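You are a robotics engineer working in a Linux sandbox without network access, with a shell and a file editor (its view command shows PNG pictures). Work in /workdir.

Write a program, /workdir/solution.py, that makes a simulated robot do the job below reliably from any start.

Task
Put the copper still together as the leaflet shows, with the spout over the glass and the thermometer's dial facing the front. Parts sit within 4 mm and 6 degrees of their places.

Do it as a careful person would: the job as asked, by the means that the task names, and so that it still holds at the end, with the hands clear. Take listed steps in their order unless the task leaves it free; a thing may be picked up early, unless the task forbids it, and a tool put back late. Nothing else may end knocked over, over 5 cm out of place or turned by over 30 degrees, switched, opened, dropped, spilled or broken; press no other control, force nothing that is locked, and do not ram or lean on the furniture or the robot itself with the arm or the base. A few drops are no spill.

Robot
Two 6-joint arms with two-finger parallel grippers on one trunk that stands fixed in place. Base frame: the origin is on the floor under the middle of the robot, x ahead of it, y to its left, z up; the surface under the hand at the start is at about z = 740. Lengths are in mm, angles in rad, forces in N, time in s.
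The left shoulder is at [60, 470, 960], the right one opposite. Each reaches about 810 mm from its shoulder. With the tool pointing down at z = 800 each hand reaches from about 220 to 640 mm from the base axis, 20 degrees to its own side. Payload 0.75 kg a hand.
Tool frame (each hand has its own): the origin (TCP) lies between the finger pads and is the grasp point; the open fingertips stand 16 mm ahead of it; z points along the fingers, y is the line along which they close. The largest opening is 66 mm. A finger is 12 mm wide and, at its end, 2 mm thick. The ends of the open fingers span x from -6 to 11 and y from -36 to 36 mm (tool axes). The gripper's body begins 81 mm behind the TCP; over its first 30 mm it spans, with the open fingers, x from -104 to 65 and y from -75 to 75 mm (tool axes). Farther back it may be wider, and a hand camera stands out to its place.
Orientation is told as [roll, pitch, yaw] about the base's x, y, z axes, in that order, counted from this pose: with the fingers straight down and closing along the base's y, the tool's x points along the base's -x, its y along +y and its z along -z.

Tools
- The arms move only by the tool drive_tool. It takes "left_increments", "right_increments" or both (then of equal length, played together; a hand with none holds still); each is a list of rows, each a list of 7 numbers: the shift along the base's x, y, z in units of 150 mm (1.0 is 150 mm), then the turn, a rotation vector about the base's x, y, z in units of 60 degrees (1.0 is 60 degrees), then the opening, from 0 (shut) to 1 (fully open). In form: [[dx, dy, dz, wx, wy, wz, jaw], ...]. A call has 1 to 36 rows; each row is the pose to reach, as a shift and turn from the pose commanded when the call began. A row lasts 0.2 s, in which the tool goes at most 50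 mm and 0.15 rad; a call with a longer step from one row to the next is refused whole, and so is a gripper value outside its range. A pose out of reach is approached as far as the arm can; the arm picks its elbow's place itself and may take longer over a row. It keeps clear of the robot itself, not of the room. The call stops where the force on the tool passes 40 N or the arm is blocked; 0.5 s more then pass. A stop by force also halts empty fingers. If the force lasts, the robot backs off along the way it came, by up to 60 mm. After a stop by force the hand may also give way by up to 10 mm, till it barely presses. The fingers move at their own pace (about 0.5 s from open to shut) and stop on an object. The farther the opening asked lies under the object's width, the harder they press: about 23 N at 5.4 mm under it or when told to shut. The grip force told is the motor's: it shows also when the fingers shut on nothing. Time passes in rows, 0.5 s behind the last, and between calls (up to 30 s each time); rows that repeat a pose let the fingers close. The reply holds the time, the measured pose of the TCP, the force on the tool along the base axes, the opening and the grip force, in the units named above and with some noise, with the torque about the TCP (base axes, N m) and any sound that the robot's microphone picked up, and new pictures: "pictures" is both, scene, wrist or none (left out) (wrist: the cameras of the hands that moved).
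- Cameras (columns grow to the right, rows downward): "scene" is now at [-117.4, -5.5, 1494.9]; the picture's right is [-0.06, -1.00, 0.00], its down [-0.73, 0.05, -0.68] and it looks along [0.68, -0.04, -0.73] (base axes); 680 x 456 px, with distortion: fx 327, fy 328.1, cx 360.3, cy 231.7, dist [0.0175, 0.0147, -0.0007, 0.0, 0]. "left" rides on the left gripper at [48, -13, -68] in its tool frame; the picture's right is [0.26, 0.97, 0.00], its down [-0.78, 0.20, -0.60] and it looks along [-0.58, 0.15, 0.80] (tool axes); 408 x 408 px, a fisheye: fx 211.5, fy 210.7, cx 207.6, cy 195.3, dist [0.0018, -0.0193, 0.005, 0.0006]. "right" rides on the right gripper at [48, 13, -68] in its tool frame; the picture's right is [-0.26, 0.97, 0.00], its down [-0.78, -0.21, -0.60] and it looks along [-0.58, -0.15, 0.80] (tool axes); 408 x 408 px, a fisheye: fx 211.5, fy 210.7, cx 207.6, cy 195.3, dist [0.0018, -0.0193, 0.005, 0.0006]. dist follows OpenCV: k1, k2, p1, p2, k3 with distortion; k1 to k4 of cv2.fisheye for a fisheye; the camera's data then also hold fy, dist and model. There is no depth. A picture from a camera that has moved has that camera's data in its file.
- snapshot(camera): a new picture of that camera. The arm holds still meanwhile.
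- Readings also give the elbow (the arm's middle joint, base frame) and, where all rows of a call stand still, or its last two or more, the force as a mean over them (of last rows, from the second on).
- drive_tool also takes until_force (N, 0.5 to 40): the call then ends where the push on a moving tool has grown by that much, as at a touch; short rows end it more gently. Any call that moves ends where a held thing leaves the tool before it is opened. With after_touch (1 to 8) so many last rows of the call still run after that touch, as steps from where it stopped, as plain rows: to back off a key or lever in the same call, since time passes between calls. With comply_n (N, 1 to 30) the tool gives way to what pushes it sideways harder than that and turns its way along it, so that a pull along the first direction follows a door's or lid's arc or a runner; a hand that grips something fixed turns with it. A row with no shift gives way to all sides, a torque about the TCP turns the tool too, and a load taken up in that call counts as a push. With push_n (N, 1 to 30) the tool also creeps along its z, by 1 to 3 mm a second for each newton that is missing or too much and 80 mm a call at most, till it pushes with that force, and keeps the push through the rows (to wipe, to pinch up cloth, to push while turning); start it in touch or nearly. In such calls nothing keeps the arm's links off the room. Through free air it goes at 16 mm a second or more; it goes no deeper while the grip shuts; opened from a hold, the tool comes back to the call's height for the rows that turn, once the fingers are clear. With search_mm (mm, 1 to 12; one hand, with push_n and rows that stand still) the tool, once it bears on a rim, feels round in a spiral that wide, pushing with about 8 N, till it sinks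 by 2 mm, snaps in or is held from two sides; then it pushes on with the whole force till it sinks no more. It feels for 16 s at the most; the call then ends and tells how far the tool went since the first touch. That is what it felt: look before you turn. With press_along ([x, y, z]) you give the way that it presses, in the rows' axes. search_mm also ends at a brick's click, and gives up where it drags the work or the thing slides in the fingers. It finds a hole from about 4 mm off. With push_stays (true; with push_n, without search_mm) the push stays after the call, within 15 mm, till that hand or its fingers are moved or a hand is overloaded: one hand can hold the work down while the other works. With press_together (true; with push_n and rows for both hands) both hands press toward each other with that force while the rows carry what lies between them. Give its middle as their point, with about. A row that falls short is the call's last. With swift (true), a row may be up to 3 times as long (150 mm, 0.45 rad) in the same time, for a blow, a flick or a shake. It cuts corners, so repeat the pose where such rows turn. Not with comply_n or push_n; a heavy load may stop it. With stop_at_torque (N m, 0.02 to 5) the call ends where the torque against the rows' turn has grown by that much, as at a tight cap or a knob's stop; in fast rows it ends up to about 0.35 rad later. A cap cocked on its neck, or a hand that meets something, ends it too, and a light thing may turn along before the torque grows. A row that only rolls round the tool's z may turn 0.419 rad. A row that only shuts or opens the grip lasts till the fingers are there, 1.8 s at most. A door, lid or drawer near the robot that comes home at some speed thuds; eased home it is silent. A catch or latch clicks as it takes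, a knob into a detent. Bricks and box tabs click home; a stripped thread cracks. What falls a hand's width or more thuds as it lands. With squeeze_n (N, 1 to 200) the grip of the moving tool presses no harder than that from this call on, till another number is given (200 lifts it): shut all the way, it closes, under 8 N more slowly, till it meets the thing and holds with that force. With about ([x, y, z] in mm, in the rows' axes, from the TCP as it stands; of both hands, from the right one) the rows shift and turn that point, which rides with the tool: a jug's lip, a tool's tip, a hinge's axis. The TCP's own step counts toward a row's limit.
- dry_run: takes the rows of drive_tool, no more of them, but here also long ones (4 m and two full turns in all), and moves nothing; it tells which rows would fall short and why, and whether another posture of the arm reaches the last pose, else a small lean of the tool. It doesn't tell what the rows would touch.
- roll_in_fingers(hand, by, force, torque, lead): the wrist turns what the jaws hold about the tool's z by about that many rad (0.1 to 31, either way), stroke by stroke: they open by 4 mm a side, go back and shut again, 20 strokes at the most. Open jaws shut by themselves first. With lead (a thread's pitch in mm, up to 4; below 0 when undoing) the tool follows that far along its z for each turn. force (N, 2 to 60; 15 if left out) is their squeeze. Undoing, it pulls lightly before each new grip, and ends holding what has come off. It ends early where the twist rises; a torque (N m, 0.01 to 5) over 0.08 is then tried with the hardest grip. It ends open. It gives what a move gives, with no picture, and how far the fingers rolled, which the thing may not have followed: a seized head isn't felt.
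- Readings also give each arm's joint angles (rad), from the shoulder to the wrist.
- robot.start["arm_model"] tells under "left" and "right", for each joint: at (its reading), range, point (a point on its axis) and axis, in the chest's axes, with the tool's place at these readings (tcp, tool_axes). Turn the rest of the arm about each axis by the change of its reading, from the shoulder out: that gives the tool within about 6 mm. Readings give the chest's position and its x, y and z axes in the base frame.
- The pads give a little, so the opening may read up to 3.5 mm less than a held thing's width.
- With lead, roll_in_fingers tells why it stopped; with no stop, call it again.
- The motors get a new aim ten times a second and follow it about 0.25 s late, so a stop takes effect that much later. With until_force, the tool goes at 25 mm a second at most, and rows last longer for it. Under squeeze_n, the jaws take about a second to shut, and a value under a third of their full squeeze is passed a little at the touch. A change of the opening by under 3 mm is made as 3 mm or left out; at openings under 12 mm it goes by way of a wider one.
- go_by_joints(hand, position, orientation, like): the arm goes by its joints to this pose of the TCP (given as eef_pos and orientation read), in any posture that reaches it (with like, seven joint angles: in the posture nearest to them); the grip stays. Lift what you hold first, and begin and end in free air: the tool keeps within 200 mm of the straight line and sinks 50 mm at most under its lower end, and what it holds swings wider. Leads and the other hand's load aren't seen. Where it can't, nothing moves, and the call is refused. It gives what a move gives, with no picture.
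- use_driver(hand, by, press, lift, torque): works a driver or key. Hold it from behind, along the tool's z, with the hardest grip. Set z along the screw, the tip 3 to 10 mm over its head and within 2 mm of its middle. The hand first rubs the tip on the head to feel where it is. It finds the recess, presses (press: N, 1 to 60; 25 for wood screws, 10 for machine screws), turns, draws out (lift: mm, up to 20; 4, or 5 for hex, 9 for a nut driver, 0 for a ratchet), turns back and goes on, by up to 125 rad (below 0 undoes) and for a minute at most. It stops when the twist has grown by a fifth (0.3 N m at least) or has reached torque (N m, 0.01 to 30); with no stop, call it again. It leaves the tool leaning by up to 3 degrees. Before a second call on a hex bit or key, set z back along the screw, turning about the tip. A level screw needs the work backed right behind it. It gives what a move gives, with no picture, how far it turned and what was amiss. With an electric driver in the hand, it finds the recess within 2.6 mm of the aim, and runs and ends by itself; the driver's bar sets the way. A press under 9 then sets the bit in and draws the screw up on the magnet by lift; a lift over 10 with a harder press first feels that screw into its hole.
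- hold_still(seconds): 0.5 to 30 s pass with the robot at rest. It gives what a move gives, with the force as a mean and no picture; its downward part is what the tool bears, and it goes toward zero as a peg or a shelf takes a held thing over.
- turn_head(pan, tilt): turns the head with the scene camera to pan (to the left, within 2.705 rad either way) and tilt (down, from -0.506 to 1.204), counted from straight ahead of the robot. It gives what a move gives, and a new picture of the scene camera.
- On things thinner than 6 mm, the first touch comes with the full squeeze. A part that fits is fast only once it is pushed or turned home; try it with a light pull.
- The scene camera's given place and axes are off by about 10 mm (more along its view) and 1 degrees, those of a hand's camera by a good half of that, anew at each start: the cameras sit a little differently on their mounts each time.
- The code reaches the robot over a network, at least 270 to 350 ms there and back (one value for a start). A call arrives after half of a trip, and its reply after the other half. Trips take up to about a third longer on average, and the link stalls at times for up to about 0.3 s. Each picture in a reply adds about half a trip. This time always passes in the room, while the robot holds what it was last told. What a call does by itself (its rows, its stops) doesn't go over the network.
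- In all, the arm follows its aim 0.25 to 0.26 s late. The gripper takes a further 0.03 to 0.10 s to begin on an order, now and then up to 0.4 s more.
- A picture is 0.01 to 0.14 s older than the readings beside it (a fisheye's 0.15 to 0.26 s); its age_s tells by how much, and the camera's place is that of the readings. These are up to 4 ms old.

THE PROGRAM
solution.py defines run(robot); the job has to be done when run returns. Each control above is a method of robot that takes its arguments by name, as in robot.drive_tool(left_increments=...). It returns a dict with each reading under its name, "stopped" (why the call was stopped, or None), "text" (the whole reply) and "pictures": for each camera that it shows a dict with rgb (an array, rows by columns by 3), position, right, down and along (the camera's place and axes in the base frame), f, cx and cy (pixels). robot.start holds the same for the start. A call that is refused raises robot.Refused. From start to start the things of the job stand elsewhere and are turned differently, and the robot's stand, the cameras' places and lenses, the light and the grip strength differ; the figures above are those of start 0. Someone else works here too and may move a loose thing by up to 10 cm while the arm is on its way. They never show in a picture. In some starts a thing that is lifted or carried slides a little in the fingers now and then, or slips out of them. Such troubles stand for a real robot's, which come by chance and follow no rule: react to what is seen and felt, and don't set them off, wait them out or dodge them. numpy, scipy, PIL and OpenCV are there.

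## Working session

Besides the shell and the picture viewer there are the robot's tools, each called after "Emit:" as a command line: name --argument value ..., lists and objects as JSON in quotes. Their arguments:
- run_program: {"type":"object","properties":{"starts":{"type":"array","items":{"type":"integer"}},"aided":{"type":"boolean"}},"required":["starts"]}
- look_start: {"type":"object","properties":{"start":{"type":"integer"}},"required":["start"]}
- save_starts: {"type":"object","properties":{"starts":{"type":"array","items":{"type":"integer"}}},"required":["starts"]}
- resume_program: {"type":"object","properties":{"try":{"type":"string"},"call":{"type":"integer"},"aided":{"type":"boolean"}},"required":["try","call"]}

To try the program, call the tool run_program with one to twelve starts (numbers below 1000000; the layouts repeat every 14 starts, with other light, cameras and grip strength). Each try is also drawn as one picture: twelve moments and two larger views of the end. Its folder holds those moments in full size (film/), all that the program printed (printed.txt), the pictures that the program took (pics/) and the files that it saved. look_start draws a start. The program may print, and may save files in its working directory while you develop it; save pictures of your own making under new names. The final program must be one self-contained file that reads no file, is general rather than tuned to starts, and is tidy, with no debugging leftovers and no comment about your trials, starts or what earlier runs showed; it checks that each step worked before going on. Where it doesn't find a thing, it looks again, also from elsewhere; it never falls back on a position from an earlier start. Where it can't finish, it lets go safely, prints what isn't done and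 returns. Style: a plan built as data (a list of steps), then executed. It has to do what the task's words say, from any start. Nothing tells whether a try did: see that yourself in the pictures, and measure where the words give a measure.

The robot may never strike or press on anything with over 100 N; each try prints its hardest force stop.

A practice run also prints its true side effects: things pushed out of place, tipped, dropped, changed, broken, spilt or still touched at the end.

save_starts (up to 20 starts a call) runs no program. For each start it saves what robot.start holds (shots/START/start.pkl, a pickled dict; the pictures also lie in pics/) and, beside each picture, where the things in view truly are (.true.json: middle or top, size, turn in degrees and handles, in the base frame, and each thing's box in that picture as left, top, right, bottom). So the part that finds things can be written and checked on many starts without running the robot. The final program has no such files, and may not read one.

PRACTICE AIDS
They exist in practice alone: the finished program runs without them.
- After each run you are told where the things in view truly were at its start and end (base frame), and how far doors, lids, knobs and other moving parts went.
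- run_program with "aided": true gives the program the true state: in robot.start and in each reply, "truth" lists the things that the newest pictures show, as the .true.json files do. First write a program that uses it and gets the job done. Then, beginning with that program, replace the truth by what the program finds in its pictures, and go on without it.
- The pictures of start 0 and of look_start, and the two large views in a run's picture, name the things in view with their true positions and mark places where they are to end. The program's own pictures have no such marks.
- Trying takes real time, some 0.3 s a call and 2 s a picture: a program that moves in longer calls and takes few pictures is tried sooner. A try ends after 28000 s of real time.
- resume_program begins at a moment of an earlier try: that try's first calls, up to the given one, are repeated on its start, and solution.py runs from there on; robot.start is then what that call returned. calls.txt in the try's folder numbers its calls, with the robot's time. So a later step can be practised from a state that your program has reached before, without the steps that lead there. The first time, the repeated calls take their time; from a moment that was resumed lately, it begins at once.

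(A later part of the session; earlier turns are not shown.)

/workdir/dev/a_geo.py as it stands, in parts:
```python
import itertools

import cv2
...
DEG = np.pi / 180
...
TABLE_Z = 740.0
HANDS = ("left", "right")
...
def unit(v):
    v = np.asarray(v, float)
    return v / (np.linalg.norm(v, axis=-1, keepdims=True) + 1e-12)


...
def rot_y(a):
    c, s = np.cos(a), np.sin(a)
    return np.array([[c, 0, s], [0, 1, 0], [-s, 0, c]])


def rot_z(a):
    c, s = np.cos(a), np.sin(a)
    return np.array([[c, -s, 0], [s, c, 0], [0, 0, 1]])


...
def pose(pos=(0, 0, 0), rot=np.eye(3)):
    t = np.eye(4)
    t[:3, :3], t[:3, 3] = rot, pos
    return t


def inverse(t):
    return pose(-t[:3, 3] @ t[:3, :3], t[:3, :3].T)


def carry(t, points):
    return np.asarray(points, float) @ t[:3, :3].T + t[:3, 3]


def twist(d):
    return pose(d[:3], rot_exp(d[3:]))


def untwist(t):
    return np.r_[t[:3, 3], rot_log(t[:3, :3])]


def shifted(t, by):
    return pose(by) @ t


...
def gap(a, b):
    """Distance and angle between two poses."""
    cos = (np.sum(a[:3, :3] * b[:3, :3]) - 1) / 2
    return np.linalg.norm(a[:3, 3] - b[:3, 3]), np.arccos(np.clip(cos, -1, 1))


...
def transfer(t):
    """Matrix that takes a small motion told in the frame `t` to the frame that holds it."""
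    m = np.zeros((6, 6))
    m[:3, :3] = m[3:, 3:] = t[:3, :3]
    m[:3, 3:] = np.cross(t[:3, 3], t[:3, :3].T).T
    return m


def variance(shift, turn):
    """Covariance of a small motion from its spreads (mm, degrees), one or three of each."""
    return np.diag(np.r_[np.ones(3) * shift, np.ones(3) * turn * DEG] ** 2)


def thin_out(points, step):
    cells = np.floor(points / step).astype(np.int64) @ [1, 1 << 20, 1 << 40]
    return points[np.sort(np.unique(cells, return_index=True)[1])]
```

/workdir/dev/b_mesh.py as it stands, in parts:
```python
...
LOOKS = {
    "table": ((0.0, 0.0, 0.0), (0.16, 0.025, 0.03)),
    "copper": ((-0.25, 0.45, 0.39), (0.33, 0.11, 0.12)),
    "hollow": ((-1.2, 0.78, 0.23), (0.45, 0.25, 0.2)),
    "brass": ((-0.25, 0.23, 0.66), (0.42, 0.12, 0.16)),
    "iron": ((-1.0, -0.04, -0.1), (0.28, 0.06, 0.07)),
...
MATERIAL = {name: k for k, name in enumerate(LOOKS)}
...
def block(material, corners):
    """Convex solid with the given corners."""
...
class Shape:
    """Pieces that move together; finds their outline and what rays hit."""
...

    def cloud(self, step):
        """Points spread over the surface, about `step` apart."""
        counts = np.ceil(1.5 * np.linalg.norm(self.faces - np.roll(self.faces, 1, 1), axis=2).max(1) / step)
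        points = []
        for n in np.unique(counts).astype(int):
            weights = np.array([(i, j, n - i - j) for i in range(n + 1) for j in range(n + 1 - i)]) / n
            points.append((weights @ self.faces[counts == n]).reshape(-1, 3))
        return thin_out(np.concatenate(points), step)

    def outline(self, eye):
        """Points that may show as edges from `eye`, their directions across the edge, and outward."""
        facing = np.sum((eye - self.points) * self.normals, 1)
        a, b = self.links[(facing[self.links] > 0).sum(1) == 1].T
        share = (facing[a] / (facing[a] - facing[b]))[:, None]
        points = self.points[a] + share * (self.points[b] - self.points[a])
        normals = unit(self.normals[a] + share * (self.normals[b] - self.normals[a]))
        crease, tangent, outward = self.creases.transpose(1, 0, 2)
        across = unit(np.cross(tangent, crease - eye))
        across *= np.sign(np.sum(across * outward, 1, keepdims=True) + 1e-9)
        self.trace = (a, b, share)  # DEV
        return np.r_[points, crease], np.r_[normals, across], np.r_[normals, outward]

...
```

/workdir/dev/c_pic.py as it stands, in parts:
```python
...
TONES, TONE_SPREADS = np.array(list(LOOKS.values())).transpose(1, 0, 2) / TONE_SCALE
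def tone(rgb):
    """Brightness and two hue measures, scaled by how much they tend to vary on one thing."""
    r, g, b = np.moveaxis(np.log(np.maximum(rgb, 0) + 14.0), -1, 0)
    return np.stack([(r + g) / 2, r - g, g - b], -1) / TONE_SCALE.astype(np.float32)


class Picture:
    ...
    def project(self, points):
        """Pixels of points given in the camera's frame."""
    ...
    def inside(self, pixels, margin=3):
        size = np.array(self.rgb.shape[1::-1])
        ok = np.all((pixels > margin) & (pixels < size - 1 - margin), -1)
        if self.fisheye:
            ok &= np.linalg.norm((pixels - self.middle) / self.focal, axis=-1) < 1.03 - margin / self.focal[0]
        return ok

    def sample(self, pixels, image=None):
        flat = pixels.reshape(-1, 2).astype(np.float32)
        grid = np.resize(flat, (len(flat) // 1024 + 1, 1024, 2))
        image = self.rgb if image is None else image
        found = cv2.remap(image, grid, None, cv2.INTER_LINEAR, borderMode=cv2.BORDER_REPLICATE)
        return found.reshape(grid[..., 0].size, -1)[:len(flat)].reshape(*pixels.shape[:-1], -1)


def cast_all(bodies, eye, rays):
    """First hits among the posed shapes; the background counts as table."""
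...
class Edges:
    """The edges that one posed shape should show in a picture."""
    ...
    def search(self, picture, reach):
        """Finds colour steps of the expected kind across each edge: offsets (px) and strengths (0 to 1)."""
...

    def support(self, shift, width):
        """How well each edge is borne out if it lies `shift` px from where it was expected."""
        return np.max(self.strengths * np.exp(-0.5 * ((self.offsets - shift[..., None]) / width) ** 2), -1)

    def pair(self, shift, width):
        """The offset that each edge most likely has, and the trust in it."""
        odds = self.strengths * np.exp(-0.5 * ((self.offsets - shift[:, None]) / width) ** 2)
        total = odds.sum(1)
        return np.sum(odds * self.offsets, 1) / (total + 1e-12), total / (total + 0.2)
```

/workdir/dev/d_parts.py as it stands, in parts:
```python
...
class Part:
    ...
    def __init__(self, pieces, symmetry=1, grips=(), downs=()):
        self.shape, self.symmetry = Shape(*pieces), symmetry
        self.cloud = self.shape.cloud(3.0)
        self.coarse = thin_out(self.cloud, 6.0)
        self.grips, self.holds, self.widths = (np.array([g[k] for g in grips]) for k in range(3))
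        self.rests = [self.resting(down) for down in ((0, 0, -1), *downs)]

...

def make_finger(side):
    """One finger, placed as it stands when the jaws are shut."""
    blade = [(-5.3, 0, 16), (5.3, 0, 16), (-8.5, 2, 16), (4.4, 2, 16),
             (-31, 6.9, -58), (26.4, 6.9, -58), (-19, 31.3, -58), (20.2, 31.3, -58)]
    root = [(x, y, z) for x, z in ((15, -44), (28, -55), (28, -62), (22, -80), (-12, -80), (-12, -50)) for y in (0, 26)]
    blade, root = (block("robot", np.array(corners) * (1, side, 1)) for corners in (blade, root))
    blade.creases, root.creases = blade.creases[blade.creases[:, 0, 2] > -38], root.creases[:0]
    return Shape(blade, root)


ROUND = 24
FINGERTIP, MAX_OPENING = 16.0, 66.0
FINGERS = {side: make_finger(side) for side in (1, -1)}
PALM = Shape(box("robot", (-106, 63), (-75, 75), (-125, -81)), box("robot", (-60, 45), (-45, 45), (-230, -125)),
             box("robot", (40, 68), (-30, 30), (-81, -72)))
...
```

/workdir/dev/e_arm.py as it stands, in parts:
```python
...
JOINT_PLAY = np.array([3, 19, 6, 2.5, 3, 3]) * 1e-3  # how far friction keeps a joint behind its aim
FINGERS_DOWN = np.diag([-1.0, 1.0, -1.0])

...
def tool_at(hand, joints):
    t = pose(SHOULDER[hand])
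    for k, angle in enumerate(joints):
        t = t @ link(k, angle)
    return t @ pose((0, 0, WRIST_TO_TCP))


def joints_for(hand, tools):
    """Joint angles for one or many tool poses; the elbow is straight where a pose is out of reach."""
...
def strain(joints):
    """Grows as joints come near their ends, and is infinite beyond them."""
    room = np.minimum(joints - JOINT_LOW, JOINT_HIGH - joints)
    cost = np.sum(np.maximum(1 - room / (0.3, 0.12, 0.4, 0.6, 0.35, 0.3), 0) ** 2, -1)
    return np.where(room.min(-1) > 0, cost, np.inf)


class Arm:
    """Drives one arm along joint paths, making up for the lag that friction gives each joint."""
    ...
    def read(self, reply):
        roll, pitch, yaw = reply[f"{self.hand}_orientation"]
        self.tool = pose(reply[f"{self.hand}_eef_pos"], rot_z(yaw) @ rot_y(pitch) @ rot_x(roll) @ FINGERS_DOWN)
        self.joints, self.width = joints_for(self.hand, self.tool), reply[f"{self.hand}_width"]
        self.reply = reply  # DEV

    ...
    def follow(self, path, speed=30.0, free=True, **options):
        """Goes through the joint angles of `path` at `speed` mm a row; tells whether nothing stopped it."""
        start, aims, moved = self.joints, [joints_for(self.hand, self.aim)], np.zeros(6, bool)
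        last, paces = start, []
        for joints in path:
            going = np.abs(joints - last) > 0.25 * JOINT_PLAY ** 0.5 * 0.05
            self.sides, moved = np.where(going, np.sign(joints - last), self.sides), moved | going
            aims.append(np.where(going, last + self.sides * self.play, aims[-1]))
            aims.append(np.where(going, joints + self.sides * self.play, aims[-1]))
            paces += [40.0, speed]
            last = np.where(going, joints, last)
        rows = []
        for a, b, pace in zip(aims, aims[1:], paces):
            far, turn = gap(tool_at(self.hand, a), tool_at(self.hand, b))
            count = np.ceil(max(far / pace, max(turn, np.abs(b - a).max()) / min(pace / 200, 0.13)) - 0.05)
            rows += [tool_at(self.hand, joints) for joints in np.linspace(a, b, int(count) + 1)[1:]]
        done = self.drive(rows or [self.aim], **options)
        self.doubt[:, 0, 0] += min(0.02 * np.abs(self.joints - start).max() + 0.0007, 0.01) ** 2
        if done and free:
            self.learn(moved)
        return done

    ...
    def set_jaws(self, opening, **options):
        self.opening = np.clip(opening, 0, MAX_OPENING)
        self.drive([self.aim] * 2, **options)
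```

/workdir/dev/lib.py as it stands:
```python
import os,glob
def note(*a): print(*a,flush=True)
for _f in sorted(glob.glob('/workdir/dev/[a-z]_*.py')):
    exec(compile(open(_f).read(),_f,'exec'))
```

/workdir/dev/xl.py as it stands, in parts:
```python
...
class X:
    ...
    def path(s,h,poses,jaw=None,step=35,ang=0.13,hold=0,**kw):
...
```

```bash
cd /workdir/dev; python - <<'E'
s=open('a_geo.py').read()
s=s.replace("import itertools\n","import functools\nimport itertools\n")
s=s.replace('''def thin_out(points, step):
    cells = np.floor(points / step).astype(np.int64) @ [1, 1 << 20, 1 << 40]
    return points[np.sort(np.unique(cells, return_index=True)[1])]''','''def thin_out(points, step):
    """Indices of the first point in each cube of that size."""
    cells = np.floor(points / step).astype(np.int64) @ [1, 1 << 20, 1 << 40]
    return np.sort(np.unique(cells, return_index=True)[1])''')
open('a_geo.py','w').write(s)
s=open('b_mesh.py').read()
a=s.index('    def cloud('); b=s.index('    def outline(')
s=s[:a]+'''    def cloud(self, step):
        """Points spread over the surface, about `step` apart, and their materials."""
        counts = np.ceil(1.5 * np.linalg.norm(self.faces - np.roll(self.faces, 1, 1), axis=2).max(1) / step)
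        points, paint = [], []
        for n in np.unique(counts).astype(int):
            weights = np.array([(i, j, n - i - j) for i in range(n + 1) for j in range(n + 1 - i)]) / n
            points.append((weights @ self.faces[counts == n]).reshape(-1, 3))
            paint.append(np.repeat(self.paint[counts == n], len(weights)))
        points, paint = np.concatenate(points), np.concatenate(paint)
        keep = thin_out(points, step)
        return points[keep], paint[keep]

'''+s[b:]
s=s.replace('''    "copper": ((''','''    "shadow": ((-0.4, 0.02, 0.02), (0.25, 0.035, 0.04)),
    "copper": ((''')
open('b_mesh.py','w').write(s)
s=open('d_parts.py').read()
s=s.replace('''        self.cloud = self.shape.cloud(3.0)
        self.coarse = thin_out(self.cloud, 6.0)
''','''        self.cloud, self.paint = self.shape.cloud(np.clip(self.shape.radius / 22, 1.5, 3.5))
        self.coarse = self.cloud[thin_out(self.cloud, 6.0)]
''')
a=s.index('def make_finger'); b=s.index('ROUND = 24')
s=s[:a]+'''@functools.lru_cache(32)
def jaws(width):
    """The two fingers in the gripper's frame."""
    blade = [(-5.3, 0, 16), (5.3, 0, 16), (-8.5, 2, 16), (4.4, 2, 16),
             (-31, 6.9, -58), (26.4, 6.9, -58), (-19, 31.3, -58), (20.2, 31.3, -58)]
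    root = [(x, y, z) for x, z in ((15, -44), (28, -55), (28, -62), (22, -80), (-12, -80), (-12, -50)) for y in (0, 26)]
    pieces = []
    for side, (corners, sharp_from) in itertools.product((1, -1), ((blade, -38), (root, 0))):
        piece = block("robot", (np.array(corners) + (0, width / 2, 0)) * (1, side, 1))
        piece.creases = piece.creases[piece.creases[:, 0, 2] > sharp_from]
        pieces.append(piece)
    return Shape(*pieces)


'''+s[b:]
s=s.replace("FINGERS = {side: make_finger(side) for side in (1, -1)}\n","")
open('d_parts.py','w').write(s)
s=open('e_arm.py').read()
s=s.replace("0.25 * JOINT_PLAY ** 0.5 * 0.05","JOINT_STEP")
s=s.replace("FINGERS_DOWN =","JOINT_STEP = np.array([0.6, 2, 1, 1, 1, 1]) * 1e-3  # smaller moves are left out\nFINGERS_DOWN =")
open('e_arm.py','w').write(s)
E
cat > f_track.py <<'E'


# ---------------------------------------------------------------- keeping track of where things are

SWAY = variance(0.6, 0.22)  # the share of an arm's error that changes with its posture
FIT_ERROR = variance(0.25, 0.35)
TRIAL_STARTS = np.random.default_rng(0).normal(size=(900, 6)) * np.linspace(0, 1.6, 900)[:, None] ** 0.5


class Frames:
    """Kalman filter over a tree of frames. Each stands at parent @ given @ own, of which `own` is estimated."""

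    def __init__(self):
        self.parent, self.given, self.own, self.slot = {}, {}, {}, {}
        self.cov = np.zeros((0, 0))

    def put(self, name, parent, place, cov):
        """Starts the estimate of a frame afresh; `place` counts from its parent."""
        if name not in self.slot:
            self.slot[name] = slice(len(self.cov), len(self.cov) + 6)
            self.cov = np.pad(self.cov, (0, 6))
        slot = self.slot[name]
        self.cov[slot], self.cov[:, slot] = 0, 0
        self.cov[slot, slot] = cov
        self.parent[name], self.given[name], self.own[name] = parent, np.eye(4), place

    def loosen(self, name, cov):
        self.cov[self.slot[name], self.slot[name]] += cov

    def fade(self, name, keep, cov):
        """Lets a passing error die away to the share `keep`, while a new one of size `cov` takes over."""
        self.own[name] = twist(keep * untwist(self.own[name]))
        self.cov[self.slot[name]] *= keep
        self.cov[:, self.slot[name]] *= keep
        self.loosen(name, (1 - keep ** 2) * cov)

    def place(self, name):
        return np.eye(4) if name is None else self.place(self.parent[name]) @ self.given[name] @ self.own[name]

    def between(self, name, other):
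        return inverse(self.place(other)) @ self.place(name)

    def leverage(self, name, other):
        """How the errors of all frames move `name` against `other`, told in the frame `name`."""
        rows = np.zeros((6, len(self.cov)))
        for frame, sign in ((name, 1), (other, -1)):
            while frame:
                rows[:, self.slot[frame]] += sign * transfer(self.place(frame))
                frame = self.parent[frame]
        return transfer(inverse(self.place(name))) @ rows

    def spread(self, name, other):
        rows = self.leverage(name, other)
        return rows @ self.cov @ rows.T

    def update(self, name, other, seen, weight, pull):
        """Takes in that `name` is near `seen` against `other`; a motion m from there costs m'Wm / 2 - pull'm."""
        soften = np.linalg.inv(np.eye(6) + weight @ FIT_ERROR)
        weight, pull, rows = soften @ weight, soften @ pull, self.leverage(name, other)
        cross, before, step = self.cov @ rows.T, dict(self.own), np.zeros(len(self.cov))
        gain = cross @ np.linalg.inv(np.eye(6) + weight @ rows @ cross)
        for _ in range(3):
            step = gain @ (pull - weight @ (untwist(inverse(seen) @ self.between(name, other)) - rows @ step))
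            self.own = {frame: own @ twist(step[self.slot[frame]]) for frame, own in before.items()}
        self.cov -= gain @ weight @ cross.T
        self.cov = (self.cov + self.cov.T) / 2


class Fit:
    """The pose at which a shape's edges best agree with a picture, given where it is expected."""

    def __init__(self, picture, camera, shape, others, expected, cov, start=None):
        self.place, self.support, self.count, self.surprise = expected if start is None else start, 0.0, 0, 0.0
        cov = cov + FIT_ERROR
        prior = np.linalg.inv(cov)
        roam = cov if start is None else np.linalg.inv(prior + np.linalg.inv(variance(5, 5)))
        for _ in range(4):
            edges = Edges(picture, camera, shape, self.place, [*others, (shape, self.place)])
            if len(edges) < 14:
                self.support, self.count = 0.0, 0
                return
            lever = np.c_[edges.pull, np.cross(edges.points - self.place[:3, 3], edges.pull)]
            rows = (lever.reshape(-1, 3) @ self.place[:3, :3]).reshape(-1, 6)
            reach = int(np.clip(3 * np.percentile(np.sum(rows @ roam * rows, 1), 85) ** 0.5, 3, 26))
            edges.search(picture, reach)
            mean = untwist(inverse(self.place) @ expected)
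            width = max(reach / 7, 1.5)
            starts = self.best_starts(edges, rows, roam, width) if reach > 4 else [np.zeros(6)]
            _, step, shift, weight, pull = max((self.settle(edges, rows, mean, prior, s, width) for s in starts),
                                               key=lambda result: result[0])
            self.place, self.weight, self.pull = self.place @ twist(step), weight, pull - weight @ step
            self.support, self.count = np.mean(edges.support(shift, 1.0)), len(edges)
            self.surprise = np.sqrt((step - mean) @ prior @ (step - mean))
            self.edges = edges  # DEV
            if np.percentile(np.abs(shift), 90) < 1.5:
                return
            roam = np.linalg.inv(prior + weight / 30)

    @staticmethod
    def best_starts(edges, rows, roam, width):
        trials = TRIAL_STARTS @ np.linalg.cholesky(roam).T
        some = slice(None, None, len(edges) // 70 + 1)
        scores = edges.support(trials @ rows[some].T, 1.3 * width, some).mean(1)
        return [trials[0], *trials[np.argsort(-scores)[:4]]]

    @staticmethod
    def settle(edges, rows, mean, prior, start, width):
        """Pairs edges and solves in turn. Two more unknowns let the outline swell by size and by glare."""
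        rows = np.c_[rows, 0.2 * np.linalg.norm(edges.pull, axis=1), 0.15 * np.clip(edges.contrast[:, 0], -1, 1)]
        step, firm = np.r_[start, 0, 0], np.eye(8)
        firm[:6, :6] = prior
        for width in np.geomspace(1.3 * width, 0.9, 7):
            offset, trust = edges.pair(rows @ step, width)
            weighted = rows * (trust / (2 + 4 * width ** 2))[:, None]
            weight, pull = weighted.T @ rows, weighted.T @ offset
            step = np.linalg.solve(weight + firm, pull + np.r_[prior @ mean, 0, 0])
        shift, stray = rows @ step, step[:6] - mean
        score = edges.support(shift, 1.2).sum() / 3 - stray @ prior @ stray / 2
        spare = weight[:6, 6:] @ np.linalg.inv(weight[6:, 6:] + np.eye(2))
        return score, step[:6], shift, weight[:6, :6] - spare @ weight[6:, :6], pull[:6] - spare @ pull[6:]
E
cat > g_find.py <<'E'


# ---------------------------------------------------------------- searching the table

TABLE_AREA = np.array([[200.0, -720.0], [900.0, 720.0]])


def likelihood(tones, material):
    distance = np.sum(((tones - TONES[material]) / TONE_SPREADS[material]) ** 2, -1)
    return (1 + distance / 8) ** -5.5 / np.prod(TONE_SPREADS[material])


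def table_tone(picture, camera, bodies):
    """The most common tone where the table should show bare."""
    x, y = np.mgrid[250:760:17, -560:561:20].reshape(2, -1)
    points = np.c_[x, y, np.full(len(x), TABLE_Z)]
    pixels = picture.project(carry(inverse(camera), points))
    bare = picture.inside(pixels, 8) & np.isinf(cast_all(bodies, camera[:3, 3], unit(points - camera[:3, 3]))[0])
    tones = tone(picture.sample(pixels[bare]) if bare.sum() > 20 else picture.rgb[::12, ::12].reshape(-1, 3))
    tones = tones[tones[:, 0] > np.percentile(tones[:, 0], 90) - 1.5]
    return np.median(tones, 0)


class Chart:
    """A picture laid flat on a level plane, with the odds for each material against bare table."""

    def __init__(self, picture, camera, bodies, area, height, cell):
        self.eye, self.corner, self.height, self.cell = camera[:3, 3], area[0], height, cell
        x, y = np.meshgrid(*(np.arange(low, high, cell) for low, high in area.T), indexing="ij")
        pixels = picture.project(carry(inverse(camera), np.stack([x, y, np.full(x.shape, height)], -1)))
        self.tones = tone(picture.sample(pixels, cv2.GaussianBlur(picture.rgb, (0, 0), 0.6)))
        self.tones -= table_tone(picture, camera, bodies)
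        covered = np.zeros(x.shape, np.uint8)
        for shape, place in bodies:
            faces = carry(place, shape.faces)
            for face in self.cells(faces[np.all(faces[..., 2] < self.eye[2] - 5, 1)]):
                cv2.fillConvexPoly(covered, face[:, ::-1].astype(np.int32), 1)
        self.open = picture.inside(pixels) & (covered == 0)
        self.bare = 0.85 * likelihood(self.tones, MATERIAL["table"]) + 0.15 * likelihood(self.tones, MATERIAL["shadow"])

    def cells(self, points):
        scale = (self.eye[2] - self.height) / np.maximum(self.eye[2] - points[..., 2:], 5)
        flat = self.eye[:2] + (points[..., :2] - self.eye[:2]) * scale
        return np.round((flat - self.corner) / self.cell).astype(int)

    def odds(self, material):
        floor = 0.012
        return np.clip(np.log((likelihood(self.tones, material) + floor) / (self.bare + floor)), -3, 3) * self.open

    def stamp(self, part, place):
        """The cells that a part covers and the material that shows in each."""
        points = carry(place, part.cloud)
        order = np.argsort(-points[:, 2])
        cells = self.cells(points[order])
        first = np.unique(cells @ [1 << 16, 1], return_index=True)[1]
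        return cells[first], part.paint[order[first]]

    def spots(self, odds, radius, count):
        """Places where the odds gather."""
        heat = cv2.GaussianBlur(np.clip(odds, -0.1, 3), (0, 0), 0.45 * radius / self.cell)
        found = []
        while len(found) < count and heat.max() > 0:
            i, j = np.unravel_index(np.argmax(heat), heat.shape)
            found.append(self.corner + self.cell * np.array([i, j]))
            cv2.circle(heat, (int(j), int(i)), int(1.2 * radius / self.cell), 0, -1)
        return found


def search_table(picture, camera, bodies, part, rests, area, count=3):
    """Poses at which the part's colours fit the picture, the best first, each with its score."""
    radius = part.shape.radius
    chart = Chart(picture, camera, bodies, area + [[-radius], [radius]],
                  carry(rests[0], part.shape.centre)[2], np.clip(radius / 16, 2.0, 5.0))
    odds = np.zeros((len(LOOKS), *chart.open.shape), np.float32)
    for material in np.unique(part.paint):
        odds[material] = chart.odds(material)
    steps = np.stack(np.mgrid[-4:5, -4:5], -1).reshape(-1, 2)

    def slide(place, stride):
        cells, paint = chart.stamp(part, place)
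        share = len(cells) // 350 + 1
        at = np.clip(cells[::share] + stride * steps[:, None], 0, np.array(chart.open.shape) - 1)
        scores = odds[paint[::share], at[..., 0], at[..., 1]].mean(1) * len(cells) * chart.cell ** 2
        return scores.max(), shifted(place, (*steps[np.argmax(scores)] * stride * chart.cell, 0))

    found = []
    for spot in chart.spots(odds[np.unique(part.paint)].max(0), radius, count):
        for rest in rests:
            upright = rest[2, 2] > 0.99
            turns = 1 if upright and part.symmetry == ROUND else 30 // (part.symmetry if upright else 1)
            trials = []
            for turn in np.arange(turns) * 12 * DEG:
                place = pose(rot=rot_z(turn)) @ rest
                place = shifted(place, (*(spot - carry(place, part.shape.centre)[:2]), 0))
                trials.append(slide(slide(place, int(radius / chart.cell / 9) + 1)[1], 1))
            scores = np.array([score for score, _ in trials])
            peaks = np.flatnonzero((scores >= np.roll(scores, 1)) & (scores >= np.roll(scores, -1)))
            found += [trials[k] for k in peaks[np.argsort(-scores[peaks])[:2]]]
    return sorted(found, key=lambda trial: -trial[0])
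E
python - <<'E'
s=open('/workdir/dev/c_pic.py').read()
s=s.replace('''    def support(self, shift, width):
        """How well each edge is borne out if it lies `shift` px from where it was expected."""
        return np.max(self.strengths * np.exp(-0.5 * ((self.offsets - shift[..., None]) / width) ** 2), -1)''','''    def support(self, shift, width, some=slice(None)):
        """How well each edge is borne out if it lies `shift` px from where it was expected."""
        return np.max(self.strengths[some] * np.exp(-0.5 * ((self.offsets[some] - shift[..., None]) / width) ** 2), -1)''')
open('/workdir/dev/c_pic.py','w').write(s)
E
cat > ../solution.py <<'E'
import sys; sys.path.insert(0,'/workdir/dev')
from lib import *
import pickle
def run(robot):
    A={h:Arm(robot,h) for h in HANDS}; log=[]; rng=np.random.default_rng(1)
    def snap(c,tag):
        r=robot.snapshot(camera=c); log.append(dict(tag=tag,cam=c,pic=r['pictures'][c],truth=r.get('truth'),joints={h:A[h].joints for h in A},width={h:A[h].width for h in A}))
    def go(h,p,R,**k):
        q=joints_for(h,pose(p,R)); assert np.isfinite(strain(q)),(h,p,q); A[h].follow([q],**k); return q
    for h,s in (('left',1),('right',-1)):
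        A[h].follow([np.array([s*.6,0.,1.45,0,1.65,s*.6])],speed=45)
        print(h,A[h].tool[:3,3])
    snap('scene','first')
    robot.turn_head(pan=0.,tilt=0.9); snap('scene','head')
    for h,s in (('left',1),('right',-1)):
        for p,t,yaw in (((420,s*400,960),0,0),((600,s*400,960),-25,0),((600,s*220,960),-25,-s*25),((430,s*80,960),-15,-s*45)):
            go(h,p,rot_z(yaw*DEG)@rot_y(t*DEG)@FINGERS_DOWN,speed=45); snap(h,'view')
            if p[0]==420:
                A[h].set_jaws(15); snap(h,'jaw'); A[h].set_jaws(66)
        if h=='right':
            T=A[h].tool.copy()
            for k in range(14):
                goal=shifted(T,rng.normal(0,2,3)-(0,0,6*(k%3))); q=joints_for(h,goal); before=gap(goal,A[h].tool)[0]; A[h].follow([q],speed=6)
                print(f'{before:5.1f}',(A[h].tool[:3,3]-goal[:3,3]).round(1),((A[h].joints-q)*1e3).round(1),(A[h].play*1e3).round(1))
        A[h].follow([np.array([s*.6,0.,1.45,0,1.65,s*.6])],speed=45)
    pickle.dump(dict(start=robot.start,log=log),open('log.pkl','wb'))
E
cd /workdir/dev; OPENBLAS_NUM_THREADS=1 python -c "
from lib import *
for h,s in (('left',1),('right',-1)):
  print(tool_at(h,[s*.6,0.,1.45,0,1.65,s*.6]).round(2))
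  for p,t,yaw in (((420,s*400,960),0,0),((600,s*400,960),-25,0),((600,s*220,960),-25,-s*25),((430,s*80,960),-15,-s*45)): print(joints_for(h,pose(p,rot_z(yaw*DEG)@rot_y(t*DEG)@FINGERS_DOWN)).round(2))
"
```

```text
[[-1.00000e+00 -0.00000e+00  3.00000e-02  3.62170e+02]
 [ 0.00000e+00  1.00000e+00  2.00000e-02  6.76730e+02]
 [-3.00000e-02  2.00000e-02 -1.00000e+00  1.09662e+03]
 [ 0.00000e+00  0.00000e+00  0.00000e+00  1.00000e+00]]
[-0.19  0.07  1.82  0.    1.25 -0.19]
[-0.15  0.39  1.43  0.08  0.89 -0.19]
[-0.43  0.57  1.13 -0.    1.01  0.  ]
[-0.81  0.47  1.26  0.01  1.15 -0.03]
[[-1.00000e+00  0.00000e+00  3.00000e-02  3.62170e+02]
 [-0.00000e+00  1.00000e+00 -2.00000e-02 -6.76730e+02]
 [-3.00000e-02 -2.00000e-02 -1.00000e+00  1.09662e+03]
 [ 0.00000e+00  0.00000e+00  0.00000e+00  1.00000e+00]]
[0.19 0.07 1.82 0.   1.25 0.19]
[ 0.15  0.39  1.43 -0.08  0.89  0.19]
[ 0.43  0.57  1.13  0.    1.01 -0.  ]
[ 0.81  0.47  1.26 -0.01  1.15  0.03]
```

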